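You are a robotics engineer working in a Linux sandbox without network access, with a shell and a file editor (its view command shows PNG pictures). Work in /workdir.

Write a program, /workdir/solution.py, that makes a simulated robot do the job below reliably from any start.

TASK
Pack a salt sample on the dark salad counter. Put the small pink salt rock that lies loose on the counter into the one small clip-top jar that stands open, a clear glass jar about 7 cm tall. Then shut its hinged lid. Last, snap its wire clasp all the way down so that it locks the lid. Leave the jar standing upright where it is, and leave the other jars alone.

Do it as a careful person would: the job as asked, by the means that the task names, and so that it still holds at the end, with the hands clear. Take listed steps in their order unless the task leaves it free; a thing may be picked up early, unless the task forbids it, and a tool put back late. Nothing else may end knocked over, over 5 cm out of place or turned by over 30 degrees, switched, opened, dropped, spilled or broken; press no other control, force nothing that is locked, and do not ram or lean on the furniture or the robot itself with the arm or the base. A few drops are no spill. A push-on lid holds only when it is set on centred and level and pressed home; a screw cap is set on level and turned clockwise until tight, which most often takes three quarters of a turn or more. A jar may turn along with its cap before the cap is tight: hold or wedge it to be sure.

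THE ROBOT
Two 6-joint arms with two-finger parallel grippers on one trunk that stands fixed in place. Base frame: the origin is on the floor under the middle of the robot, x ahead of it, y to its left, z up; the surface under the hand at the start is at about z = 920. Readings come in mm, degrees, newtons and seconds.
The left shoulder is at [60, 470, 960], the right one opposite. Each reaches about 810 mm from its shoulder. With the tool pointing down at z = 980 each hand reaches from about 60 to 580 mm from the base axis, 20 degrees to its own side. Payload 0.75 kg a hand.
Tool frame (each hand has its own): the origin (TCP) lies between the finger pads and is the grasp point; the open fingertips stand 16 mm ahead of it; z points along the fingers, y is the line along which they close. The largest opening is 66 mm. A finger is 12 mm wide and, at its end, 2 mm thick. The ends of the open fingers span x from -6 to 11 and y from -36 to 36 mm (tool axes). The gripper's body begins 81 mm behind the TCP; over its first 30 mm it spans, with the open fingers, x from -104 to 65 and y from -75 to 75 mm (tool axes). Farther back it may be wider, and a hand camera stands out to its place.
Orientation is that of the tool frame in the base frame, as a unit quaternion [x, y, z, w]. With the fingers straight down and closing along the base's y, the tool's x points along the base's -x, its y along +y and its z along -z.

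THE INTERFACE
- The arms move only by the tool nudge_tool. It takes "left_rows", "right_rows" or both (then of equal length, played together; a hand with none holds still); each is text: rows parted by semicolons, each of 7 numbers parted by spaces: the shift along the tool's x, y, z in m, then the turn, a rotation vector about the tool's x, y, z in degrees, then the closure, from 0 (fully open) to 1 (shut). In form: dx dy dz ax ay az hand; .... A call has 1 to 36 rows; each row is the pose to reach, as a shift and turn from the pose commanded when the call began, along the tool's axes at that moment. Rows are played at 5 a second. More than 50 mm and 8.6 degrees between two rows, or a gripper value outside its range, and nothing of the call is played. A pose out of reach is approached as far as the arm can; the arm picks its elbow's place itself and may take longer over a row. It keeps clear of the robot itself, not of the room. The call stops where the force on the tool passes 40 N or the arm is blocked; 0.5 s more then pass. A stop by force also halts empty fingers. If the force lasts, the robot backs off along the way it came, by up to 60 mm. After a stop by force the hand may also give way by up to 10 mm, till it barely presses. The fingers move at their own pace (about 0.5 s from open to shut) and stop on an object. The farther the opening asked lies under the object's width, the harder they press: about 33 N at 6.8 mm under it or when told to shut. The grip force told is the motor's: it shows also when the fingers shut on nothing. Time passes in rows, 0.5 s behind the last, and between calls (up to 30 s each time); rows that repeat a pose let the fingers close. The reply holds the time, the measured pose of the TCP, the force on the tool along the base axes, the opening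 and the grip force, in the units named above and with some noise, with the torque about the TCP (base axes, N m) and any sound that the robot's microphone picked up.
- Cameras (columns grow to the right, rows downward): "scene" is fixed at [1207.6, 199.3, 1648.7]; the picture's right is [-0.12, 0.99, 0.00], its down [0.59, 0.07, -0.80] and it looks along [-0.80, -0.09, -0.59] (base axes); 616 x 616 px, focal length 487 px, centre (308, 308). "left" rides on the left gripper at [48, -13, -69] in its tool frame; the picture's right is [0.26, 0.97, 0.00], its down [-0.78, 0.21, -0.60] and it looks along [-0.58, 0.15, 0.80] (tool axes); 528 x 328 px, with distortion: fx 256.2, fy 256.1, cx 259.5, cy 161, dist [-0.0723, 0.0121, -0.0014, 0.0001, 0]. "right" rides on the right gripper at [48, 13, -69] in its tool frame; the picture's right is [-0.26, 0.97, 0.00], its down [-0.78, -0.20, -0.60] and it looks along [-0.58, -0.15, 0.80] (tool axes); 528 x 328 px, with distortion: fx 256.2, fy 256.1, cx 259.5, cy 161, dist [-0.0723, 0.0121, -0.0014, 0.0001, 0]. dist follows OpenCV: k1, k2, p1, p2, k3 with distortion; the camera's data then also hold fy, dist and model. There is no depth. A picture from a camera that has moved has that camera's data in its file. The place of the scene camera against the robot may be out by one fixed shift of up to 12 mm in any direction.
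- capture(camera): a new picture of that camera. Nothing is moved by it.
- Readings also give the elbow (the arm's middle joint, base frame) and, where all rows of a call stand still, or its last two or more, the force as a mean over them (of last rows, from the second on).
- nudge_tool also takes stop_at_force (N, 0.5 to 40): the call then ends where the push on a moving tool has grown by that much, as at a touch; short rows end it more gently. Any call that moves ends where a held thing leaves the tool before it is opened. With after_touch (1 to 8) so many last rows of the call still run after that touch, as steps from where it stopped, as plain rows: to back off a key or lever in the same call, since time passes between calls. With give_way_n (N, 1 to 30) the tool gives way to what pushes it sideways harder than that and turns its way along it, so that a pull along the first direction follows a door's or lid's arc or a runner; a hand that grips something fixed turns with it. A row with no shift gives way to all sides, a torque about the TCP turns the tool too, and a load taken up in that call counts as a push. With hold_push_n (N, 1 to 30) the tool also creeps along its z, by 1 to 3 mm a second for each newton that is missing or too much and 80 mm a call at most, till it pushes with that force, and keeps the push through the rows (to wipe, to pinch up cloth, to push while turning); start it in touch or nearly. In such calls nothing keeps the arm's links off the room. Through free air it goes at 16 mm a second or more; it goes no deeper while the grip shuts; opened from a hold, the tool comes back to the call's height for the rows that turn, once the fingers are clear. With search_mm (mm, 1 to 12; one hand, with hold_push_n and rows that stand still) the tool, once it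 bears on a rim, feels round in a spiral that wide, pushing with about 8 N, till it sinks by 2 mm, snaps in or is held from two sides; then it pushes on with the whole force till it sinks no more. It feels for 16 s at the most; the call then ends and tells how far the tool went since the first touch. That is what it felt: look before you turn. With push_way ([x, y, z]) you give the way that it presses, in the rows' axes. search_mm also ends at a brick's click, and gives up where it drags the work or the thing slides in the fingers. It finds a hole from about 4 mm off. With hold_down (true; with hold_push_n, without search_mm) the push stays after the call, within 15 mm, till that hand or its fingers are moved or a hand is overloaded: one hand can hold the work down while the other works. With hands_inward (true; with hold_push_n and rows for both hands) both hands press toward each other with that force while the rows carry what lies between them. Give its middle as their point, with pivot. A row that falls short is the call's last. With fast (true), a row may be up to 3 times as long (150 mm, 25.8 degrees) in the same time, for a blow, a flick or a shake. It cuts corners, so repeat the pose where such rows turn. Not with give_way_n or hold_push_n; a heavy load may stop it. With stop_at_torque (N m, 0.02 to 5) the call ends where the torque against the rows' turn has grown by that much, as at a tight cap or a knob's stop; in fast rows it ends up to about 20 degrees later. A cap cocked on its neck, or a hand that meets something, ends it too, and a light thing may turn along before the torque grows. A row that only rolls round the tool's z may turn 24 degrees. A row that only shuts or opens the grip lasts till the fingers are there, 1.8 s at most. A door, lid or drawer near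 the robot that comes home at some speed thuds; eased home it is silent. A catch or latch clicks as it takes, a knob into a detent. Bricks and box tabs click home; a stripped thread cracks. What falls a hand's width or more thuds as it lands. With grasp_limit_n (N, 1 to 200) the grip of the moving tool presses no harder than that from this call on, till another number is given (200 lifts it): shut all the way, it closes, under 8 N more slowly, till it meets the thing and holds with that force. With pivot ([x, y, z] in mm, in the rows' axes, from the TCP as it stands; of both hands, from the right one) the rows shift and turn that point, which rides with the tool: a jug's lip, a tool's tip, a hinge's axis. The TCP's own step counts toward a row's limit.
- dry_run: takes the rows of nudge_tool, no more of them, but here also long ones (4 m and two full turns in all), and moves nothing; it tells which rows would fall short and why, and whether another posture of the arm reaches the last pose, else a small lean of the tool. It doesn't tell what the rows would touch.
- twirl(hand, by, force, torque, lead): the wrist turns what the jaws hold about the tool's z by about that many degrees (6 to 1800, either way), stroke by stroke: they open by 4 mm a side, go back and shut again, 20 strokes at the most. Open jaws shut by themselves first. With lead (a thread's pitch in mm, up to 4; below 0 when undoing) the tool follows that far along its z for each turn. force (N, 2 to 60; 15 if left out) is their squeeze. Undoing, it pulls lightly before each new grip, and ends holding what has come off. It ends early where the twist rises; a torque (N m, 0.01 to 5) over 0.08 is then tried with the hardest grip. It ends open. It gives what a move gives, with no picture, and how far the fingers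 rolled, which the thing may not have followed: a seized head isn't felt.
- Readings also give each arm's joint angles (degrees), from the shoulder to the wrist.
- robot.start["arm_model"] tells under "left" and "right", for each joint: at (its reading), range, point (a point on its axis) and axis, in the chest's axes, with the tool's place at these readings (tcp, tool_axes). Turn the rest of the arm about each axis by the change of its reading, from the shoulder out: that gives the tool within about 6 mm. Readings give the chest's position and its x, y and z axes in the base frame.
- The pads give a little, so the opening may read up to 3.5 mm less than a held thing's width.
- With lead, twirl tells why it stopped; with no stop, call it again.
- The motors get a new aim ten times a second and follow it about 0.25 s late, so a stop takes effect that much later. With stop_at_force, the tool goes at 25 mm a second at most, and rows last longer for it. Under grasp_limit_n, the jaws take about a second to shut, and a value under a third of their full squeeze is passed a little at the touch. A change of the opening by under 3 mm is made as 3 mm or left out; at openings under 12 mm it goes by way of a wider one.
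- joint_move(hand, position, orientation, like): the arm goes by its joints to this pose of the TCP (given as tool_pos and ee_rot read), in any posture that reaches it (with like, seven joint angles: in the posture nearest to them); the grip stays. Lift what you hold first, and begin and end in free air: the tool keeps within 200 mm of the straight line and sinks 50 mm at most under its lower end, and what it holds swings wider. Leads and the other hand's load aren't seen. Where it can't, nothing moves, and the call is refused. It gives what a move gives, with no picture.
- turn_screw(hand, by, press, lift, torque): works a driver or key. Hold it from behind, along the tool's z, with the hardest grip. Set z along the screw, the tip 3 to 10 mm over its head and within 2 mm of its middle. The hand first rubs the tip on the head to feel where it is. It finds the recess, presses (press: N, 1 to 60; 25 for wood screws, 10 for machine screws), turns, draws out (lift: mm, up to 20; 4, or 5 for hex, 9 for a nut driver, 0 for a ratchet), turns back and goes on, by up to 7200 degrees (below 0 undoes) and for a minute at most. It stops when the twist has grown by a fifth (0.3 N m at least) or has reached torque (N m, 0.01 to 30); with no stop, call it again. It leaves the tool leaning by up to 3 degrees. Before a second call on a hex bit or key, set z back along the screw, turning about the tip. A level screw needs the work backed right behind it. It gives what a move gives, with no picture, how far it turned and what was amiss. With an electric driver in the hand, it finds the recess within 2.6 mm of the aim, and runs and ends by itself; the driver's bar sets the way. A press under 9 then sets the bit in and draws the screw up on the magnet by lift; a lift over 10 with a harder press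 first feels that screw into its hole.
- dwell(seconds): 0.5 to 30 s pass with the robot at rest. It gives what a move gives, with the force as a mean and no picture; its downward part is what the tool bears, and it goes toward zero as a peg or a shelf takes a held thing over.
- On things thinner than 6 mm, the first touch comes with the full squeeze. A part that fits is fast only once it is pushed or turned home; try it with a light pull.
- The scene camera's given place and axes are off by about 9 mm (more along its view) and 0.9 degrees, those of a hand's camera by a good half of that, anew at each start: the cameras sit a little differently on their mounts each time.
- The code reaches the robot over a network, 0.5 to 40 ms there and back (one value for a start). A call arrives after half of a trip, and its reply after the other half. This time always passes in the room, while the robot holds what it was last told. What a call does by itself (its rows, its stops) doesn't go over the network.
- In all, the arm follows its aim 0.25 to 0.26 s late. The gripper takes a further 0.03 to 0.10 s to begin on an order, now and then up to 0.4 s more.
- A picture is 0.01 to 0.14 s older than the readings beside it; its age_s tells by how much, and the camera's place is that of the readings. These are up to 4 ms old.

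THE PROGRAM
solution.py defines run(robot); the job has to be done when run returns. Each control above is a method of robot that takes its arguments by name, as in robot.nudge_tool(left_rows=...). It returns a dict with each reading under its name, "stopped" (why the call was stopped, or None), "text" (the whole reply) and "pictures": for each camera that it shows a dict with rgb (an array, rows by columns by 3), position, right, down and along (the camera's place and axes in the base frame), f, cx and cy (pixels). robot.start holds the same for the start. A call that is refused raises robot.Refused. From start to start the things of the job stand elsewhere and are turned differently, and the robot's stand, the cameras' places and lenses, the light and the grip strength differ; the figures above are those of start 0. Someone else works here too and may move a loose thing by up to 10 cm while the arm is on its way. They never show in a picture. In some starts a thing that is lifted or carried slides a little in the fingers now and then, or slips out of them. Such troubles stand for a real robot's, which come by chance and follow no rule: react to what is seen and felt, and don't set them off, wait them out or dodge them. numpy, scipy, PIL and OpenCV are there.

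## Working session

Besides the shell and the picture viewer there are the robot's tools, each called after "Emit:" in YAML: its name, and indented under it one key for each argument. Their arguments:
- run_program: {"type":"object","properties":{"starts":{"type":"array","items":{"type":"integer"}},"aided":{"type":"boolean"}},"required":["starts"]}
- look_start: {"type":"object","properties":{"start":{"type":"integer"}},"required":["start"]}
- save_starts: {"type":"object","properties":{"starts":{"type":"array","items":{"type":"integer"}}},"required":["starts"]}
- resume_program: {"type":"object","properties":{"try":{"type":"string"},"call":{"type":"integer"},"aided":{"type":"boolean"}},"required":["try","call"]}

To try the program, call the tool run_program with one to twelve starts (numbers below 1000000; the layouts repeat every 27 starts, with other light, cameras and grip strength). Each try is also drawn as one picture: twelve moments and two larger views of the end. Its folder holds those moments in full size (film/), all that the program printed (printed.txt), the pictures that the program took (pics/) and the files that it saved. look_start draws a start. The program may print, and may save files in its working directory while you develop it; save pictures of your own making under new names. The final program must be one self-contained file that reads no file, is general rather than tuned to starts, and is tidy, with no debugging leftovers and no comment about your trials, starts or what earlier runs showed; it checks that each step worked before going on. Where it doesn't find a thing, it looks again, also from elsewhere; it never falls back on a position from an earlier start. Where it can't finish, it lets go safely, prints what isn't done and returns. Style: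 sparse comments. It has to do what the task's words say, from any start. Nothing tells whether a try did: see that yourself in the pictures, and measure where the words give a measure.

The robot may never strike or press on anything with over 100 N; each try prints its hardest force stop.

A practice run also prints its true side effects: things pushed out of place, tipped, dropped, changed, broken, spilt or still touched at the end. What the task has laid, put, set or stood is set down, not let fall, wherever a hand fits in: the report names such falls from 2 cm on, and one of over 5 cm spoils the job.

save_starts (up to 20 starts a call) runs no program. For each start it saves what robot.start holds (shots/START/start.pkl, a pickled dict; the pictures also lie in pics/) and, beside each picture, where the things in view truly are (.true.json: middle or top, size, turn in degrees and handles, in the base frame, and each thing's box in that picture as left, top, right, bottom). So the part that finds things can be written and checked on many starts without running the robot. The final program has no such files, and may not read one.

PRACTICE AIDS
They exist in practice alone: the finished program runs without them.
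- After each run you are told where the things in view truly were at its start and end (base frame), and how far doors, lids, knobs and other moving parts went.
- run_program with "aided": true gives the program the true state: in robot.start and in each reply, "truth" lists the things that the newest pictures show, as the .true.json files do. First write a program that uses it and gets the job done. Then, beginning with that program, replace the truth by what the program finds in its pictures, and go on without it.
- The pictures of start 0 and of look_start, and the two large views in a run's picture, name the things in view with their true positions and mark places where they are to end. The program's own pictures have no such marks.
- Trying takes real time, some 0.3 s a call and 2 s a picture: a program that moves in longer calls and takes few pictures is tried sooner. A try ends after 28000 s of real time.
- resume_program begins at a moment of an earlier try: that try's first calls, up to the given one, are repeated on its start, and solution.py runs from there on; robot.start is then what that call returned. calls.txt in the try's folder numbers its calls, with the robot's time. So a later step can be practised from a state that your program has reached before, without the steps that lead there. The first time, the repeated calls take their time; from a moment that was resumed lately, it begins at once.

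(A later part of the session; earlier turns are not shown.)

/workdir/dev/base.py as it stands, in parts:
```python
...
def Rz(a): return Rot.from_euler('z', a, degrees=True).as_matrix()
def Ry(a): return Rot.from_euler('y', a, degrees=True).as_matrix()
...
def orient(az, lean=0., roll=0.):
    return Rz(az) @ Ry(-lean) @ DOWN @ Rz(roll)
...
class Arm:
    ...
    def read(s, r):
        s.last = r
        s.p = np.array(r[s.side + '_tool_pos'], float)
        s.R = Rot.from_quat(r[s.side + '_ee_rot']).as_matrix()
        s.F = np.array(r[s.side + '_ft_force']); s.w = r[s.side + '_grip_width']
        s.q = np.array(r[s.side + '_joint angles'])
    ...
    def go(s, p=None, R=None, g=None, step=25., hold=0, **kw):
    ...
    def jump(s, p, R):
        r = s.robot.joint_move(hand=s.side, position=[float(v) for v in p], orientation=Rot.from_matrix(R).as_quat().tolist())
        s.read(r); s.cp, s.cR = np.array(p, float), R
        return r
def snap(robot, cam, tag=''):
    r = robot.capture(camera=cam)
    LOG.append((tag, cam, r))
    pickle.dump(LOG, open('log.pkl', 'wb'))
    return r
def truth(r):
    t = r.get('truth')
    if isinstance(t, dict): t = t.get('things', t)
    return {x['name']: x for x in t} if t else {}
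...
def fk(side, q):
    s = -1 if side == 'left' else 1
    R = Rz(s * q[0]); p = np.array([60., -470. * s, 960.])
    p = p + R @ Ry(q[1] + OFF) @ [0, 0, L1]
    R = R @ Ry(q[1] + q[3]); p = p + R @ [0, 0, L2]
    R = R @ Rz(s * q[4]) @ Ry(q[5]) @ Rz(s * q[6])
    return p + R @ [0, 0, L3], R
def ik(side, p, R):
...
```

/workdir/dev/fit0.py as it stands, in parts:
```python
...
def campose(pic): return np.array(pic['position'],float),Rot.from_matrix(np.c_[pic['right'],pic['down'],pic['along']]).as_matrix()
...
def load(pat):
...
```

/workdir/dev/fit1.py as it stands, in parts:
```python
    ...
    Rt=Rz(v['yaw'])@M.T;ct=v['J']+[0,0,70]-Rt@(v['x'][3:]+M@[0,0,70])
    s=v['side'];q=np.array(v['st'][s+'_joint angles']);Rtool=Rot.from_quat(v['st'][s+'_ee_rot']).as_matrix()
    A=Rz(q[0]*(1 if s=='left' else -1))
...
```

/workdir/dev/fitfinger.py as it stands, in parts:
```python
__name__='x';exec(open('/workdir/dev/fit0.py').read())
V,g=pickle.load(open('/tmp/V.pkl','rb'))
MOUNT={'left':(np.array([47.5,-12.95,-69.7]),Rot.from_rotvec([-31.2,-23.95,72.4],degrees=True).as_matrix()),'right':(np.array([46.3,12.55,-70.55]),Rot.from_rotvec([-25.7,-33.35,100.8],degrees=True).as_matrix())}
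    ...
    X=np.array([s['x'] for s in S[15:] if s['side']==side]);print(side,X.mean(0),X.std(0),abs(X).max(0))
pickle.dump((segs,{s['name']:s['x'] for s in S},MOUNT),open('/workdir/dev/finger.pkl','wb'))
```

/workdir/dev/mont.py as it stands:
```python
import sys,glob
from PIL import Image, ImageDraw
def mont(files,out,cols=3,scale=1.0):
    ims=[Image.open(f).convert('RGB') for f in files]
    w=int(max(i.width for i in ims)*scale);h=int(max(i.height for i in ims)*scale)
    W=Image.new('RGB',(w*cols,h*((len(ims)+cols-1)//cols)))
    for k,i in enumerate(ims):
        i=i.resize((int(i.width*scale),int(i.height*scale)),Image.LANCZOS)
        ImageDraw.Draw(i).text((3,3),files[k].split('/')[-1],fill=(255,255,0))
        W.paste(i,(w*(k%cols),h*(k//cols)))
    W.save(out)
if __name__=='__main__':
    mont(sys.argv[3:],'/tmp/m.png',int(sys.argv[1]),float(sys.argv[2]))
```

```bash
cd /workdir
cat > dev/fit2.py <<'EOF'
__name__='x';exec(open('/workdir/dev/fit0.py').read())
V,g=pickle.load(open('/tmp/V.pkl','rb'));segs,MX,MOUNT=pickle.load(open('/workdir/dev/finger.pkl','rb'))
keys=sorted({(v['run'],v['side']) for v in V})
def mount(v):
    x=MX[(v['run'],v['side'])];c,R=MOUNT[v['side']];return c+x[3:]+[3.2,0,-1.2],Rot.from_rotvec(x[:3],degrees=True).as_matrix()@R
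def jac(side,q):
    p,R=fk(side,q);J=[]
    for i in(0,1,3,4,5,6):
        d=np.array(q,float);d[i]+=.01;p2,R2=fk(side,d);J.append(np.r_[p2-p,Rot.from_matrix(R2@R.T).as_rotvec(degrees=True)]/.01)
    return np.array(J).T
C=np.array([-25,0,75.])
for v in V:
    s=v['side'];v['q']=np.array(v['st'][s+'_joint angles']);v['Jq']=jac(s,v['q'])
    c,R=campose(v['pic']);v['Rt']=R@MOUNT[s][1].T;v['pt']=c-v['Rt']@MOUNT[s][0]
    v['M']=Rot.from_rotvec(v['x'][:3]).as_matrix();v['t']=v['x'][3:]+v['M']@C;v['mt']=mount(v)
def res(v,dq,sc,ex=np.zeros(3)):
    e=v['Jq']@dq;R=Rot.from_rotvec(e[3:],degrees=True).as_matrix()@v['Rt'];p=v['pt']+e[:3]+ex;c,Rm=v['mt']
    return np.r_[p+R@(c+Rm@v['t']*sc)-v['J']-Rz(v['yaw'])@C,Rot.from_matrix(R@Rm@v['M']@Rz(v['yaw']).T).as_rotvec(degrees=True)*2]
for n in(6,9):
  def f(x):
    return np.concatenate([res(v,x[1+n*keys.index((v['run'],v['side'])):][:6],x[0],x[1+n*keys.index((v['run'],v['side'])):][6:9]*5 if n==9 else 0) for v in V]+[x[1:]/3])
  r=least_squares(f,np.r_[1,np.zeros(n*len(keys))],loss='soft_l1',max_nfev=12)
  E=r.fun[:6*len(V)].reshape(-1,6);print('scale %.3f'%r.x[0],np.median(abs(E),0)*1.5)
  for i,k in enumerate(keys):print(k,r.x[1+n*i:][:6],r.x[1+n*i:][6:n]*5,np.median(abs(E[[ (v['run'],v['side'])==k for v in V]]),0)*1.5)
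EOF
time python3 dev/fit2.py
```

```text
scale 1.000 [1.  1.1 1.3 1.  1.2 1.2]
('004_start0', 'left') [-0.4  0.5  0.2  0.7  0.6  0.1] [] [1.  1.6 1.7 0.6 0.7 0.4]
('004_start1', 'left') [-0.2  0.8 -0.7 -0.   0.6  0.6] [] [0.9 0.3 0.6 0.9 0.6 0.6]
('004_start1', 'right') [ 1.3  0.9 -0.7 -3.5 -0.2  1.2] [] [0.7 0.8 1.1 2.  0.7 1.7]
('004_start10', 'left') [ 0.1  0.3 -0.4  0.2 -0.4 -5.5] [] [0.5 1.2 0.4 1.3 0.8 0.8]
('004_start10', 'right') [-1.4  0.4 -0.5  1.6  3.1 -3.2] [] [3.7 0.9 2.6 2.  4.5 0.8]
('004_start11', 'left') [-1.   1.1 -1.1  1.2  3.  -3.6] [] [1.5 1.9 1.1 0.7 0.9 3. ]
('004_start11', 'right') [ 0.4  0.1  0.   0.2 -0.4 -2.5] [] [0.9 1.2 1.9 1.3 1.  1.3]
('004_start2', 'left') [-0.3 -0.3  0.3  1.2 -0.5  0.7] [] [0.4 0.4 0.5 0.3 1.  0.7]
('004_start2', 'right') [-1.2  0.5 -0.7  2.5  1.1 -0.8] [] [1.  1.8 0.9 0.9 1.1 1.2]
('004_start23', 'left') [ 0.2 -0.3  0.7  0.9 -1.5  4.1] [] [0.5 0.4 1.  0.8 1.  0.8]
('004_start23', 'right') [ 1.7  0.2  0.  -3.8 -1.3 -0.2] [] [0.6 0.6 1.4 0.5 0.6 0.8]
('004_start7', 'left') [ 0.8 -0.1  0.9 -1.6 -2.1 -2.1] [] [1.1 2.5 2.6 2.8 1.1 1.9]
('004_start7', 'right') [ 1.1  0.4 -0.5 -2.2 -1.  -0. ] [] [1.3 2.  5.  1.  3.2 1.8]
('004_start9', 'left') [-0.2 -0.2  0.3  1.2 -1.   0.6] [] [0.8 0.5 1.2 0.7 2.1 1.3]
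('004_start9', 'right') [-1.5  1.3 -1.5  1.7  3.3 -0.1] [] [2.1 1.8 1.9 0.7 3.  2.3]
scale 0.999 [1.  0.9 1.2 0.9 1.1 1.1]
('004_start0', 'left') [-0.2  0.1  0.5  0.7  0.7  0.2] [ 2.6  1.2 -1.3] [1.2 1.3 1.3 0.5 0.8 0.5]
('004_start1', 'left') [-0.2  0.4  0.1  0.1  0.3  0.5] [ 1.2 -1.3  1.6] [0.9 0.3 0.7 0.6 0.9 0.4]
('004_start1', 'right') [ 0.6  0.4 -0.1 -3.1 -0.4  0.5] [-3.1  5.3 -0.7] [0.6 1.  1.  1.7 0.6 1.7]
('004_start10', 'left') [ 1.1  0.1 -0.1 -1.  -0.3 -4. ] [5.5 1.4 0.2] [0.4 0.6 0.8 0.6 0.5 0.6]
('004_start10', 'right') [-0.2 -0.1  0.7  0.7  2.3 -1.9] [ 6.8 -3.2  2.4] [3.1 1.2 2.7 2.1 5.2 1.8]
('004_start11', 'left') [ 0.   0.3  0.7  0.5  2.2 -2.5] [9.3 1.8 4. ] [1.8 1.4 1.5 0.4 0.8 2.5]
('004_start11', 'right') [ 0.5  0.1 -0.4  0.1 -0.2 -2.3] [-0.5 -1.  -3.5] [1.2 1.  1.5 0.9 0.6 1.2]
('004_start2', 'left') [-0.2 -0.1 -0.   1.1 -0.4  0.7] [ 0.3  1.  -0.1] [0.3 0.4 0.5 0.3 1.  0.7]
('004_start2', 'right') [-0.4  0.1 -0.1  2.4  0.8 -0.3] [ 5.7 -3.6  0.3] [0.9 1.2 1.2 1.  0.8 1. ]
('004_start23', 'left') [-0.3  0.  -0.3  1.3 -1.   3.5] [-3.3 -0.7 -2.3] [0.9 0.9 1.6 0.6 1.4 1.3]
('004_start23', 'right') [ 1.   0.1 -0.3 -3.4 -0.7 -0.9] [-2.1  3.8 -2.7] [0.8 0.6 1.4 0.4 0.6 0.8]
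('004_start7', 'left') [ 0.9  0.1 -0.1 -1.6 -1.6 -1.9] [ 0.2  2.3 -4. ] [0.8 3.  2.3 3.  1.1 2.1]
('004_start7', 'right') [ 0.8  0.2 -0.2 -1.8 -0.9 -0.4] [-0.5  2.2  1.3] [1.4 2.5 6.9 0.9 3.4 2. ]
('004_start9', 'left') [-0.2 -0.  -0.   1.1 -0.9  0.6] [-0.8  0.5 -0.5] [0.8 0.6 1.1 0.7 2.1 1.4]
('004_start9', 'right') [-0.7  0.4  0.7  1.5  2.1  0.3] [ 8.  -2.1  4. ] [1.2 0.9 1.6 0.8 2.7 1.5]
real	0m21.321s
user	0m23.647s
sys	0m0.047s
```

```bash
cd /workdir
cat > dev/aid.py <<'EOF'
DQ={(510,'left'):[-.4,.5,.2,.7,.6,.1],(469,'left'):[-.2,.8,-.7,0,.6,.6],(469,'right'):[1.3,.9,-.7,-3.5,-.2,1.2],(427,'left'):[.1,.3,-.4,.2,-.4,-5.5],(427,'right'):[-1.4,.4,-.5,1.6,3.1,-3.2],
(405,'left'):[-1,1.1,-1.1,1.2,3,-3.6],(405,'right'):[.4,.1,0,.2,-.4,-2.5],(480,'left'):[-.3,-.3,.3,1.2,-.5,.7],(480,'right'):[-1.2,.5,-.7,2.5,1.1,-.8],(429,'left'):[.2,-.3,.7,.9,-1.5,4.1],(429,'right'):[1.7,.2,0,-3.8,-1.3,-.2],
(403,'left'):[.8,-.1,.9,-1.6,-2.1,-2.1],(403,'right'):[1.1,.4,-.5,-2.2,-1,0],(466,'left'):[-.2,-.2,.3,1.2,-1,.6],(466,'right'):[-1.5,1.3,-1.5,1.7,3.3,-.1]}
TIP=np.array([2.4,0,16.])
class JArm(Arm):
    def __init__(s,robot,side,key):
        super().__init__(robot,side);s.dq=np.insert(DQ[(key,side)],2,0);s.grip=float(np.clip(1-s.w/66.1,0,1));s.frame()
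    def frame(s):
        j=truth(s.last)['clip-top jar'];s.J=np.array(j['centre']);s.J[2]=j['foot_top_z'][0];s.yaw=j['yaw']-90;s.JR=Rz(s.yaw)
    def cmd(s,tip,R):
        R=s.JR@R;p=s.J+s.JR@np.array(tip,float)-R@TIP;q=ik(s.side,p,R)
        assert q is not None,(tip,p)
        return fk(s.side,q-s.dq)
    def tip(s):
        p,R=fk(s.side,s.q+s.dq);p=p+s.p-fk(s.side,s.q)[0];return s.JR.T@(p+R@TIP-s.J)
    def to(s,tip,R=None,tag=None,**kw):
        if R is not None:s.jR=R
        r=s.go(*s.cmd(tip,s.jR),**kw)
        if tag is not None:s.rep(tag,tip)
        return r
    def jto(s,tip,R):
        s.jR=R;s.jump(*s.cmd(tip,R))
    def rep(s,tag='',tip=None):
        r=s.last;T=truth(r);j=T.get('clip-top jar')
        snd=[l for l in r['text'].split('\n') if 'sound' in l or 'heard' in l]
        if not j: print(tag,'no truth');return
        print(tag,'aim',np.round(tip) if tip is not None else '','tip',s.tip(),'F',(s.JR.T@s.F).round(),'w',s.w,'jar',(s.JR.T@(np.array(j['centre'])-s.J-[0,0,36])).round(),j['yaw']-90-s.yaw,j['tilt'],'lid',T.get('clip-top jar lid',{}).get('now'),'clasp',T.get('clip-top jar clasp',{}).get('now'),r['stopped'] or '',*snd)
def lidpt(a,u,n): return np.array([-36,0,74.])+Ry(-a)@[u,0,n]
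def clpt(a,u,n=0): return np.array([37.3,0,46.])+Ry(a)@[n,0,u]
EOF
cat dev/base.py dev/aid.py > solution.py; cat >> solution.py <<'EOF'
def run(robot):
    a=JArm(robot,'left',510)
    a.go(g=1)
    R=orient(0,10)
    a.jto([-115,0,160],R)
    a.to([-112,0,112],tag='behind')
    for ang in (135,125,115,105,95,85,75,60,45,30,15):
        a.to(lidpt(ang,70,10)+[-6,0,-10*np.clip((ang-45)/45,-.3,1)],tag='lid %d'%ang,step=5)
    snap(robot,'left')
    a.to([0,0,130],orient(0,0));a.to([-20,0,130],g=0,tag='look');snap(robot,'left');snap(robot,'scene')
    a.to([15,0,110],g=1)
    for z in (95,90,87,84,81,78,75):
        a.to([15,0,z],tag='press',step=2,hold=2)
    a.to([15,0,110],tag='up')
    a.to([66,0,100],g=.4)
    a.to([64,0,30],tag='straddle',hold=2);snap(robot,'left');snap(robot,'scene')
    a.to([64,0,30],g=1,tag='pinch',grasp_limit_n=10,hold=3)
    for ang in range(90,-21,-10):
        a.to(clpt(ang,28,3)+[0,0,-7],tag='clasp %d'%ang,step=2,hold=1)
    snap(robot,'left');snap(robot,'scene')
    a.go(g=.4,hold=2);a.rep('open')
    a.to([60,0,120],tag='away')
EOF
```

```text
(no output)
```

Emit:
run_program:
  starts: [0]
  aided: true

```text
start 0: the program ran to its end; ended at 57 s after 49 calls; force stops 0; side effects: none; picture: runs/005_start0/film.png
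truly, at the start (base frame, mm): small pink salt rock middle [496.0, 296.0, 935.0], turned 100.0 degrees; clip-top jar middle [510.0, 490.0, 956.0], turned 88.0 degrees; clip-top jar lid middle [450.0, 493.0, 1021.0], turned to 125.0 degrees (shut 0.0, open 125.0); clip-top jar clasp middle [568.0, 488.0, 958.0], turned to 100.0 degrees (shut 0.0, open 100.0); iced tea dispenser clasp middle [465.0, -171.0, 1255.0], turned to 0.0 degrees (shut 0.0, open 100.0); iced tea dispenser middle [513.0, -171.0, 1115.0], turned -90.0 degrees; iced tea dispenser lid middle [541.0, -171.0, 1267.0], turned to -0.0 degrees (shut 0.0, open 125.0); wooden block middle [541.0, -171.0, 945.0], turned -90.0 degrees
truly, at the end (base frame, mm): small pink salt rock middle [496.0, 296.0, 935.0], turned 100.0 degrees; clip-top jar middle [509.0, 488.0, 956.0], turned 80.0 degrees; clip-top jar lid middle [509.0, 488.0, 999.0], turned to -0.0 degrees (shut 0.0, open 125.0); clip-top jar clasp middle [566.0, 478.0, 958.0], turned to 100.0 degrees (shut 0.0, open 100.0); iced tea dispenser clasp middle [465.0, -171.0, 1255.0], turned to 0.0 degrees (shut 0.0, open 100.0); iced tea dispenser middle [513.0, -171.0, 1115.0], turned -90.0 degrees; iced tea dispenser lid middle [541.0, -171.0, 1267.0], turned to -0.0 degrees (shut 0.0, open 125.0); wooden block middle [541.0, -171.0, 945.0], turned -90.0 degrees
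truly, parts that move: clip-top jar lid turns from 0 (shut) to 125 (open) degrees: 125 at the start, -0 to 125 on the way, -0 at the end; clip-top jar clasp turns from 0 (shut) to 100 (open) degrees: 100 at the start, 100 to 100 on the way, 100 at the end; iced tea dispenser clasp turns from 0 (shut) to 100 (open) degrees: 0 at the start, 0 to 0 on the way, 0 at the end; iced tea dispenser lid turns from 0 (shut) to 125 (open) degrees: -0 at the start, -0 to -0 on the way, -0 at the end
ess aim [15  0 87] tip [14.2 -0.  81. ] F [7. 0. 8.] w 0.0 jar [1. 0. 0.] 0.0 0 lid -0.0 clasp 100.0 
press aim [15  0 84] tip [14.9  0.4 80.3] F [14.  1. 16.] w 0.0 jar [1. 0. 0.] 0.0 0 lid -0.0 clasp 100.0 
press aim [15  0 81] tip [15.   0.4 80.2] F [17.  1. 17.] w 0.0 jar [1. 0. 0.] 0.0 0 lid -0.0 clasp 100.0 
press aim [15  0 78] tip [15.3  0.5 80.1] F [15.  2. 20.] w 0.0 jar [1. 0. 1.] 0.0 0 lid -0.0 clasp 100.0 
press aim [15  0 75] tip [15.4  0.5 80.1] F [13.  0. 22.] w 0.0 jar [1. 0. 1.] 0.0 0 lid -0.0 clasp 100.0 
up aim [ 15   0 110] tip [ 14.2   0.1 103.5] F [-21.  -2. -10.] w 0.0 jar [1. 0. 0.] 0.0 0 lid -0.0 clasp 100.0 
straddle aim [64  0 30] tip [61.5  1.1  4.8] F [29.  2.  3.] w 40.0 jar [1. 0. 0.] 0.0 0 lid -0.0 clasp 100.0 
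pinch aim [64  0 30] tip [61.1  0.8  5.4] F [22.  2.  2.] w 15.1 jar [1. 0. 0.] 0.0 0 lid -0.0 clasp 100.0 
clasp 90 aim [65.  0. 36.] tip [62.3  0.6 11.7] F [-9. -1. -8.] w 15.1 jar [2. 0. 2.] 0.0 4 lid -0.0 clasp 100.0 
clasp 80 aim [65.  0. 41.] tip [62.3  0.3 16.9] F [-8. -0. -9.] w 15.1 jar [2. 0. 4.] -1.0 7 lid -0.0 clasp 100.0 
clasp 70 aim [65.  0. 46.] tip [62.   0.5 20.9] F [-7. -1. -8.] w 15.1 jar [2. 0. 5.] -1.0 10 lid -0.0 clasp 100.0 
clasp 60 aim [63.  0. 50.] tip [61.3  0.6 22.3] F [-2. -0. -9.] w 15.1 jar [2. 0. 5.] -1.0 11 lid -0.0 clasp 100.0 
clasp 50 aim [61.  0. 55.] tip [59.4  0.1 25.7] F [17.  1. -4.] w 15.1 jar [0. 0. 6.] -1.0 13 lid -0.0 clasp 100.0 
clasp 40 aim [58.  0. 59.] tip [58.3  0.  31.2] F [19.  1. -3.] w 14.8 jar [0. 0. 8.] -1.0 18 lid -0.0 clasp 100.0 
clasp 30 aim [54.  0. 62.] tip [54.7 -0.1 35.8] F [29.  2.  3.] w 14.8 jar [-2. -0.  9.] -1.0 22 lid -0.0 clasp 100.0 
clasp 20 aim [50.  0. 64.] tip [49.8 -0.3 40.3] F [29.  2.  5.] w 14.8 jar [-6. -0. 10.] -1.0 26 lid -0.0 clasp 100.0 
clasp 10 aim [45.  0. 66.] tip [46.  -0.8 43.7] F [28.  2.  6.] w 14.8 jar [-9. -1. 10.] -1.0 29 lid -0.0 clasp 100.0 
clasp 0 aim [40.  0. 67.] tip [41.4 -1.  45.9] F [29.  1.  6.] w 14.8 jar [-12.  -1.  10.] -1.0 31 lid -0.0 clasp 100.0 
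clasp -10 aim [35.  0. 67.] tip [36.4 -0.7 46.2] F [24.  1.  3.] w 14.8 jar [-17.  -1.  10.] -1.0 32 lid -0.0 clasp 100.0 
clasp -20 aim [31.  0. 66.] tip [31.6 -0.5 47.2] F [26.  3.  6.] w 14.8 jar [-22.  -1.  11.] -1.0 33 lid -0.0 clasp 100.0 
open aim  tip [30.6  0.  45.1] F [24.  2.  5.] w 39.7 jar [-1. -2.  0.] -8.0 0 lid None clasp 100.0 
away aim [ 60   0 120] tip [ 58.3   1.5 113.1] F [-28.  -1. -12.] w 39.7 jar [-1. -2.  0.] -8.0 0 lid None clasp 100.0
```

```bash
cd /workdir; head -16 runs/005_start0/printed.txt; python3 dev/mont.py 4 .8 $(ls runs/005_start0/pics/*left.png | tail -4)
```

```text
behind aim [-112    0  112] tip [-112.8    0.1  113.3] F [ 0. -1.  7.] w 0.0 jar [0. 0. 0.] 0.0 0 lid 125.0 clasp 100.0 
lid 135 aim [-99.   0. 106.] tip [-103.6    0.9  101.7] F [-12.  -0.  -4.] w 0.0 jar [0. 0. 0.] 0.0 0 lid 125.0 clasp 100.0 
lid 125 aim [-90.   0. 116.] tip [-92.8   1.2 111.3] F [-14.   0.  -8.] w 0.0 jar [0. 0. 0.] 0.0 0 lid 125.0 clasp 100.0 
lid 115 aim [-81.   0. 123.] tip [-83.7   1.2 118.5] F [-14.  -1.  -8.] w 0.0 jar [1. 0. 0.] 0.0 0 lid 116.4 clasp 100.0 
lid 105 aim [-70.   0. 129.] tip [-72.4   0.9 124.1] F [-14.   0.  -9.] w 0.0 jar [1. 0. 0.] 0.0 0 lid 105.4 clasp 100.0 
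lid 95 aim [-58.   0. 133.] tip [-60.6   0.8 127.8] F [-14.   0.  -9.] w 0.0 jar [1. 0. 0.] 0.0 0 lid 95.1 clasp 100.0 
lid 85 aim [-46.   0. 136.] tip [-48.    0.6 130.6] F [-15.  -0.  -9.] w 0.0 jar [1. 0. 0.] 0.0 0 lid 84.3 clasp 100.0 
lid 75 aim [-34.   0. 138.] tip [-36.1   1.  132. ] F [-16.  -1. -10.] w 0.0 jar [1. 0. 0.] 0.0 0 lid 73.4 clasp 100.0 
lid 60 aim [-16.   0. 136.] tip [-18.2   0.7 131. ] F [-17.  -0. -10.] w 0.0 jar [1. 0. 0.] 0.0 0 lid 21.1 clasp 100.0 
lid 45 aim [  0.   0. 131.] tip [ -2.    0.8 125. ] F [-18.  -1.  -9.] w 0.0 jar [1. 0. 0.] 0.0 0 lid -0.0 clasp 100.0  heard: thud
lid 30 aim [ 14.   0. 121.] tip [  9.5   0.4 114.2] F [-17.  -0.  -6.] w 0.0 jar [1. 0. 0.] 0.0 0 lid -0.0 clasp 100.0 
lid 15 aim [ 23.   0. 105.] tip [ 20.2   0.2 100.7] F [-8.  0.  1.] w 0.0 jar [1. 0. 0.] 0.0 0 lid -0.0 clasp 100.0 
look aim [-20   0 130] tip [-17.   -0.3 112. ] F [22.  2.  8.] w 66.1 jar [1. 0. 0.] 0.0 0 lid -0.0 clasp 100.0 
press aim [15  0 95] tip [14.2  0.3 90.3] F [7. 0. 6.] w 0.0 jar [1. 0. 0.] 0.0 0 lid -0.0 clasp 100.0 
press aim [15  0 90] tip [14.1  0.4 84.1] F [ 7. -0.  7.] w 0.0 jar [1. 0. 0.] 0.0 0 lid -0.0 clasp 100.0 
press aim [15  0 87] tip [14.2 -0.  81. ] F [7. 0. 8.] w 0.0 jar [1. 0. 0.] 0.0 0 lid -0.0 clasp 100.0 
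```

View /tmp/m.png

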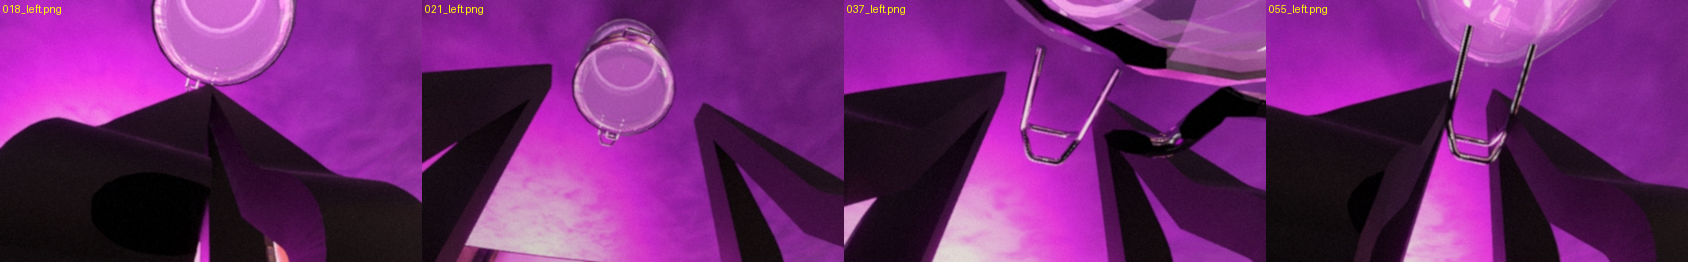

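```bash
cd /workdir; cat dev/base.py > solution.py; cat >> solution.py <<'EOF'
def run(robot):
    a=Arm(robot,'left')
    def sh(tag):
        q=ik('left',a.cp,a.cR)
        print('%-10s t%.1f'%(tag,a.last['t']),'err',a.p-a.cp,'dq',(a.q-q)[[0,1,3,4,5]],'F',a.F.round(),'Ty',a.last['left_ft_torque'][1],a.last['stopped'] or '')
    def dw(t=1): a.read(robot.dwell(seconds=t));sh(' dwell')
    def hold(n=3): a.go(hold=n-1);sh(' hold%d'%n)
    R=orient(15,0);P=np.array([530,620,1060.])
    a.jump(P,R);sh('jump');dw();hold();hold(10)
    for step in (25,8):
        a.go(P-[0,0,70],step=step);sh('down%d'%step);dw();hold()
        a.go(P,step=step);sh('up%d'%step);dw();hold()
        a.go(P-[60,0,0],step=step);sh('in%d'%step);hold()
        a.go(P,step=step);sh('out%d'%step);hold()
    a.go(g=1);sh('shut');a.go(P-[50,0,0],g=0);sh('open+in');dw();hold();a.go(P);sh('out')
    for i in range(6):a.go(a.cp-[0,0,2]);sh('d2')
    for i in range(6):a.go(a.cp+[0,0,2]);sh('u2')
    print(robot.dry_run(left_rows='0 0 0 0 0 0 0').keys())
EOF
```

```text
(no output)
```

Emit:
run_program:
  starts: [2]

```text
start 2: the program ran to its end; ended at 50 s after 42 calls; force stops 0; side effects: none; picture: runs/006_start2/film.png
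truly, at the start (base frame, mm): small pink salt rock middle [577.0, -9.0, 939.0], turned 179.0 degrees; clip-top jar middle [480.0, -112.0, 960.0], turned -64.0 degrees; clip-top jar lid middle [535.0, -86.0, 1025.0], turned to 125.0 degrees (shut 0.0, open 125.0); clip-top jar clasp middle [429.0, -137.0, 962.0], turned to 100.0 degrees (shut 0.0, open 100.0)
truly, at the end (base frame, mm): small pink salt rock middle [577.0, -9.0, 939.0], turned 179.0 degrees; clip-top jar middle [480.0, -112.0, 960.0], turned -64.0 degrees; clip-top jar lid middle [535.0, -86.0, 1025.0], turned to 125.0 degrees (shut 0.0, open 125.0); clip-top jar clasp middle [429.0, -137.0, 962.0], turned to 100.0 degrees (shut 0.0, open 100.0); iced tea dispenser middle [779.0, 432.0, 1119.0], turned 84.0 degrees; wooden block middle [751.0, 435.0, 949.0], turned 84.0 degrees
truly, parts that move: clip-top jar lid turns from 0 (shut) to 125 (open) degrees: 125 at the start, 125 to 125 on the way, 125 at the end; clip-top jar clasp turns from 0 (shut) to 100 (open) degrees: 100 at the start, 100 to 100 on the way, 100 at the end
  0.1] F [14.  4.  3.] Ty 0.24 
 hold3     t24.0 err [ -0.5   1.2 -16.5] dq [-0.1  1.8  0.2  0.   0.1] F [14.  4.  3.] Ty 0.24 
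up8        t26.3 err [-0.7  0.3 -7.4] dq [-0.1  0.3  1.   0.  -0.3] F [-26.  -7. -13.] Ty -0.41 
 dwell     t27.8 err [-0.9  0.3 -7.3] dq [-0.1  0.3  0.9  0.  -0.2] F [-20.  -6. -10.] Ty -0.25 
 hold3     t29.0 err [-0.9  0.3 -7.3] dq [-0.1  0.3  0.9  0.  -0.2] F [-19.  -6.  -9.] Ty -0.27 
in8        t31.1 err [  3.8  -0.5 -16.3] dq [ 0.2  2.4 -0.4  0.   0.5] F [22.  7.  8.] Ty 0.39 
 hold3     t32.2 err [  2.9  -0.7 -16.7] dq [ 0.2  2.3 -0.1  0.   0.4] F [22.  7.  8.] Ty 0.4 
out8       t34.4 err [-2.6  0.1 -7.4] dq [-0.1 -0.2  1.8  0.  -0.5] F [-26.  -7. -13.] Ty -0.44 
 hold3     t35.5 err [-2.2  0.2 -6.9] dq [-0.1 -0.1  1.5  0.  -0.4] F [-27.  -7. -13.] Ty -0.4 
shut       t36.6 err [-2.2 -0.3 -6.7] dq [ 0.   0.1  1.2 -0.1 -0.1] F [-17.  -4.  -7.] Ty 0.14 
open+in    t37.5 err [  3.5   1.2 -16.1] dq [-0.   2.4 -0.5  0.   0.4] F [22.  8.  9.] Ty 0.38 
 dwell     t39.1 err [  2.5   1.1 -16.5] dq [-0.   2.2 -0.1  0.   0.3] F [23.  7. 10.] Ty 0.47 
 hold3     t40.2 err [  2.5   1.1 -16.5] dq [-0.   2.2 -0.1  0.   0.3] F [23.  8.  9.] Ty 0.44 
out        t41.1 err [-2.6  3.5 -6.8] dq [-0.5  0.   1.2  0.  -0.4] F [-25.  -8. -13.] Ty -0.32 
d2         t41.9 err [-1.3  2.8 -4.4] dq [-0.4  0.5  0.2  0.   0.3] F [-8. -2.  0.] Ty 0.36 
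d2         t42.6 err [-0.6  2.8 -5.7] dq [-0.3  0.6  0.2  0.   0.1] F [10.  3.  9.] Ty 0.46 
d2         t43.3 err [-0.4  2.8 -6.1] dq [-0.3  0.6  0.   0.   0.2] F [11.  4.  9.] Ty 0.47 
d2         t44.0 err [ 0.   2.9 -5.4] dq [-0.3  0.8 -0.4  0.   0.3] F [11.  5.  8.] Ty 0.45 
d2         t44.8 err [-0.2  2.7 -8.6] dq [-0.3  0.9  0.1  0.   0.1] F [14.  5.  8.] Ty 0.44 
d2         t45.5 err [-0.1  2.1 -9.6] dq [-0.3  1.   0.1  0.   0.2] F [13.  6.  8.] Ty 0.44 
u2         t46.2 err [ -0.1   2.2 -11.6] dq [-0.3  0.9  0.7  0.  -0.3] F [-4. -1. -2.] Ty -0.09 
u2         t47.0 err [ -0.8   2.2 -13.3] dq [-0.3  0.8  1.2  0.  -0.5] F [-19.  -7. -11.] Ty -0.4 
u2         t47.7 err [ -1.1   1.8 -13.8] dq [-0.3  0.6  1.5  0.  -0.6] F [-18.  -5. -12.] Ty -0.37 
u2         t48.4 err [ -0.8   1.6 -11.5] dq [-0.2  0.6  1.3  0.  -0.5] F [-21.  -6. -12.] Ty -0.42 
u2         t49.1 err [-1.1  1.4 -9.3] dq [-0.2  0.5  1.2  0.  -0.4] F [-23.  -6. -12.] Ty -0.37 
u2         t49.9 err [-1.2  1.3 -8.9] dq [-0.2  0.3  1.3  0.  -0.5] F [-24.  -8. -12.] Ty -0.36 
dict_keys(['stopped', 'text', 'every row is in reach', 'pictures'])
```

```bash
cd /workdir; head -26 runs/006_start2/printed.txt
```

```text
jump       t1.7 err [-2.5 -2.4 -6.7] dq [0.1 0.  1.2 0.  0.1] F [-24.  -8. -10.] Ty 0.48 
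 dwell     t3.2 err [-2.2 -2.3 -6.6] dq [0.1 0.1 1.1 0.1 0.1] F [-24.  -8. -10.] Ty 0.46 
 hold3     t4.4 err [-2.2 -2.3 -6.6] dq [0.1 0.1 1.1 0.1 0.1] F [-24.  -8. -10.] Ty 0.46 
 hold10    t6.9 err [-2.2 -2.3 -6.6] dq [0.1 0.1 1.1 0.1 0.1] F [-24.  -9. -10.] Ty 0.45 
down25     t8.0 err [  1.2  -0.1 -12.9] dq [ 0.   1.9 -0.8  0.   0.8] F [18.  6.  5.] Ty 0.37 
 dwell     t9.6 err [  1.1   0.1 -13.6] dq [ 0.   1.9 -0.6  0.   0.6] F [18.  6.  6.] Ty 0.41 
 hold3     t10.7 err [  1.1   0.1 -13.6] dq [ 0.   1.9 -0.6  0.   0.6] F [19.  5.  5.] Ty 0.42 
up25       t11.8 err [-0.6 -0.8 -5.7] dq [0.  0.3 0.5 0.  0.1] F [-26.  -8. -12.] Ty -0.41 
 dwell     t13.3 err [-0.5 -0.7 -5.3] dq [0.  0.4 0.3 0.  0.2] F [-26.  -9. -14.] Ty -0.47 
 hold3     t14.5 err [-0.5 -0.7 -5.3] dq [0.1 0.4 0.3 0.  0.2] F [-27.  -8. -14.] Ty -0.47 
in25       t15.6 err [  2.7  -1.3 -14.5] dq [ 0.3  2.1 -0.3  0.   0.6] F [21.  6.  8.] Ty 0.35 
 hold3     t16.7 err [  1.9  -1.5 -14.6] dq [0.3 2.  0.  0.  0.6] F [22.  7.  8.] Ty 0.38 
out25      t17.9 err [-3.8  1.7 -6.2] dq [-0.3 -0.3  1.7  0.  -0.4] F [-25.  -7. -13.] Ty -0.39 
 hold3     t19.0 err [-2.8  1.5 -5.9] dq [-0.3 -0.1  1.3  0.  -0.2] F [-28.  -8. -13.] Ty -0.39 
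down8      t21.3 err [ -0.4   1.3 -16. ] dq [-0.1  1.8  0.1  0.   0.1] F [18.  8.  5.] Ty 0.34 
 dwell     t22.8 err [ -0.5   1.2 -16.5] dq [-0.1  1.8  0.2  0.   0.1] F [14.  4.  3.] Ty 0.24 
 hold3     t24.0 err [ -0.5   1.2 -16.5] dq [-0.1  1.8  0.2  0.   0.1] F [14.  4.  3.] Ty 0.24 
up8        t26.3 err [-0.7  0.3 -7.4] dq [-0.1  0.3  1.   0.  -0.3] F [-26.  -7. -13.] Ty -0.41 
 dwell     t27.8 err [-0.9  0.3 -7.3] dq [-0.1  0.3  0.9  0.  -0.2] F [-20.  -6. -10.] Ty -0.25 
 hold3     t29.0 err [-0.9  0.3 -7.3] dq [-0.1  0.3  0.9  0.  -0.2] F [-19.  -6.  -9.] Ty -0.27 
in8        t31.1 err [  3.8  -0.5 -16.3] dq [ 0.2  2.4 -0.4  0.   0.5] F [22.  7.  8.] Ty 0.39 
 hold3     t32.2 err [  2.9  -0.7 -16.7] dq [ 0.2  2.3 -0.1  0.   0.4] F [22.  7.  8.] Ty 0.4 
out8       t34.4 err [-2.6  0.1 -7.4] dq [-0.1 -0.2  1.8  0.  -0.5] F [-26.  -7. -13.] Ty -0.44 
 hold3     t35.5 err [-2.2  0.2 -6.9] dq [-0.1 -0.1  1.5  0.  -0.4] F [-27.  -7. -13.] Ty -0.4 
shut       t36.6 err [-2.2 -0.3 -6.7] dq [ 0.   0.1  1.2 -0.1 -0.1] F [-17.  -4.  -7.] Ty 0.14 
open+in    t37.5 err [  3.5   1.2 -16.1] dq [-0.   2.4 -0.5  0.   0.4] F [22.  8.  9.] Ty 0.38 
```

```bash
cd /workdir
cat dev/base.py > solution.py; cat >> solution.py <<'EOF'
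def run(robot):
    D=[];rng=np.random.default_rng(0)
    arms=[Arm(robot,'left'),Arm(robot,'right')]
    for a in arms:
        a.home = a.sh + [190, -np.sign(a.sh[1]) * 120, 250]
        a.jump(a.home, orient(a.az(a.home), 15))
    for a in arms:
        sg=np.sign(a.sh[1])
        for r,z,lean,az in ((330,1060,0,45),(470,1060,5,72),(600,1080,30,75),(680,1080,50,77)):
            P=a.sh+Rz(-sg*az)@[r,0,z-960];R0=orient(-sg*az,lean,rng.uniform(-60,60));a.jump(P,R0)
            q0=ik(a.side,P,R0);q=q0.copy()
            for k in range(8):
                tgt=ik(a.side,P+rng.uniform(-25,25,3),Rot.from_rotvec(rng.uniform(-6,6,3),degrees=True).as_matrix()@R0)
                if tgt is None: continue
                d=tgt-q
                for i,(f,st) in enumerate(((.6,rng.choice([4,20])),(.2,4),(.1,4),(.1,4))):
                    q=q+d*f;before=a.q.copy();rr=a.go(*fk(a.side,q),step=st,hold=1)
                    D.append((a.side,r,q.copy(),before,a.q.copy(),a.F.copy(),a.last[a.side+'_ft_torque'],a.p.copy(),a.R.copy()))
                    if rr['stopped']: print(a.side,r,rr['stopped']);a.jump(*fk(a.side,q))
        a.jump(a.home, orient(a.az(a.home), 15))
    pickle.dump(D,open('D.pkl','wb'))
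EOF
```

```text
(no output)
```

Emit:
run_program:
  starts: [2,29,19]

```text
start 2: the program ran to its end; ended at 269 s after 236 calls; force stops 0; side effects: none; picture: runs/007_start2/film.png
truly, at the start (base frame, mm): small pink salt rock middle [577.0, -9.0, 939.0], turned 179.0 degrees; clip-top jar middle [480.0, -112.0, 960.0], turned -64.0 degrees; clip-top jar lid middle [535.0, -86.0, 1025.0], turned to 125.0 degrees (shut 0.0, open 125.0); clip-top jar clasp middle [429.0, -137.0, 962.0], turned to 100.0 degrees (shut 0.0, open 100.0)
truly, at the end (base frame, mm): small pink salt rock middle [577.0, -9.0, 939.0], turned 179.0 degrees; clip-top jar middle [480.0, -112.0, 960.0], turned -64.0 degrees; clip-top jar lid middle [535.0, -86.0, 1025.0], turned to 125.0 degrees (shut 0.0, open 125.0); clip-top jar clasp middle [429.0, -137.0, 962.0], turned to 100.0 degrees (shut 0.0, open 100.0)
truly, parts that move: clip-top jar lid turns from 0 (shut) to 125 (open) degrees: 125 at the start, 125 to 125 on the way, 125 at the end; clip-top jar clasp turns from 0 (shut) to 100 (open) degrees: 100 at the start, 100 to 100 on the way, 100 at the end

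start 29: the program ran to its end; ended at 268 s after 236 calls; force stops 0; side effects: none; picture: runs/007_start29/film.png
truly, at the start (base frame, mm): small pink salt rock middle [632.0, 36.0, 925.0], turned 179.0 degrees; clip-top jar middle [535.0, -68.0, 947.0], turned -64.0 degrees; clip-top jar lid middle [590.0, -41.0, 1012.0], turned to 125.0 degrees (shut 0.0, open 125.0); clip-top jar clasp middle [483.0, -93.0, 949.0], turned to 100.0 degrees (shut 0.0, open 100.0)
truly, at the end (base frame, mm): small pink salt rock middle [632.0, 36.0, 925.0], turned 179.0 degrees; clip-top jar middle [535.0, -68.0, 947.0], turned -64.0 degrees; clip-top jar lid middle [590.0, -41.0, 1012.0], turned to 125.0 degrees (shut 0.0, open 125.0); clip-top jar clasp middle [483.0, -93.0, 949.0], turned to 100.0 degrees (shut 0.0, open 100.0)
truly, parts that move: clip-top jar lid turns from 0 (shut) to 125 (open) degrees: 125 at the start, 125 to 125 on the way, 125 at the end; clip-top jar clasp turns from 0 (shut) to 100 (open) degrees: 100 at the start, 100 to 100 on the way, 100 at the end

start 19: the program ran to its end; ended at 269 s after 236 calls; force stops 0; side effects: none; picture: runs/007_start19/film.png
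truly, at the start (base frame, mm): small pink salt rock middle [502.0, 39.0, 934.0], turned -64.0 degrees; clip-top jar middle [412.0, -86.0, 956.0], turned -87.0 degrees; clip-top jar lid middle [472.0, -83.0, 1021.0], turned to 125.0 degrees (shut 0.0, open 125.0); clip-top jar clasp middle [354.0, -88.0, 958.0], turned to 100.0 degrees (shut 0.0, open 100.0); iced tea dispenser middle [750.0, 510.0, 1115.0], turned 90.0 degrees
truly, at the end (base frame, mm): small pink salt rock middle [502.0, 39.0, 934.0], turned -64.0 degrees; clip-top jar middle [412.0, -86.0, 956.0], turned -87.0 degrees; clip-top jar lid middle [472.0, -83.0, 1021.0], turned to 125.0 degrees (shut 0.0, open 125.0); clip-top jar clasp middle [354.0, -88.0, 958.0], turned to 100.0 degrees (shut 0.0, open 100.0); clump of cucumber slices middle [524.0, -573.0, 1021.0], turned -156.0 degrees; clump of cucumber slices middle [494.0, -613.0, 1021.0], turned -96.0 degrees; big cork lid middle [544.0, -619.0, 1129.0], turned 90.0 degrees; clump of cucumber slices middle [502.0, -591.0, 983.0], turned -123.0 degrees; clump of cucumber slices middle [547.0, -569.0, 983.0], turned 177.0 degrees; clump of cucumber slices middle [519.0, -575.0, 945.0], turned -150.0 degrees; clump of cucumber slices middle [573.0, -578.0, 1021.0], turned 144.0 degrees; clump of cucumber slices middle [499.0, -641.0, 983.0], turned -63.0 degrees
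truly, parts that move: clip-top jar lid turns from 0 (shut) to 125 (open) degrees: 125 at the start, 125 to 125 on the way, 125 at the end; clip-top jar clasp turns from 0 (shut) to 100 (open) degrees: 100 at the start, 100 to 100 on the way, 100 at the end
```

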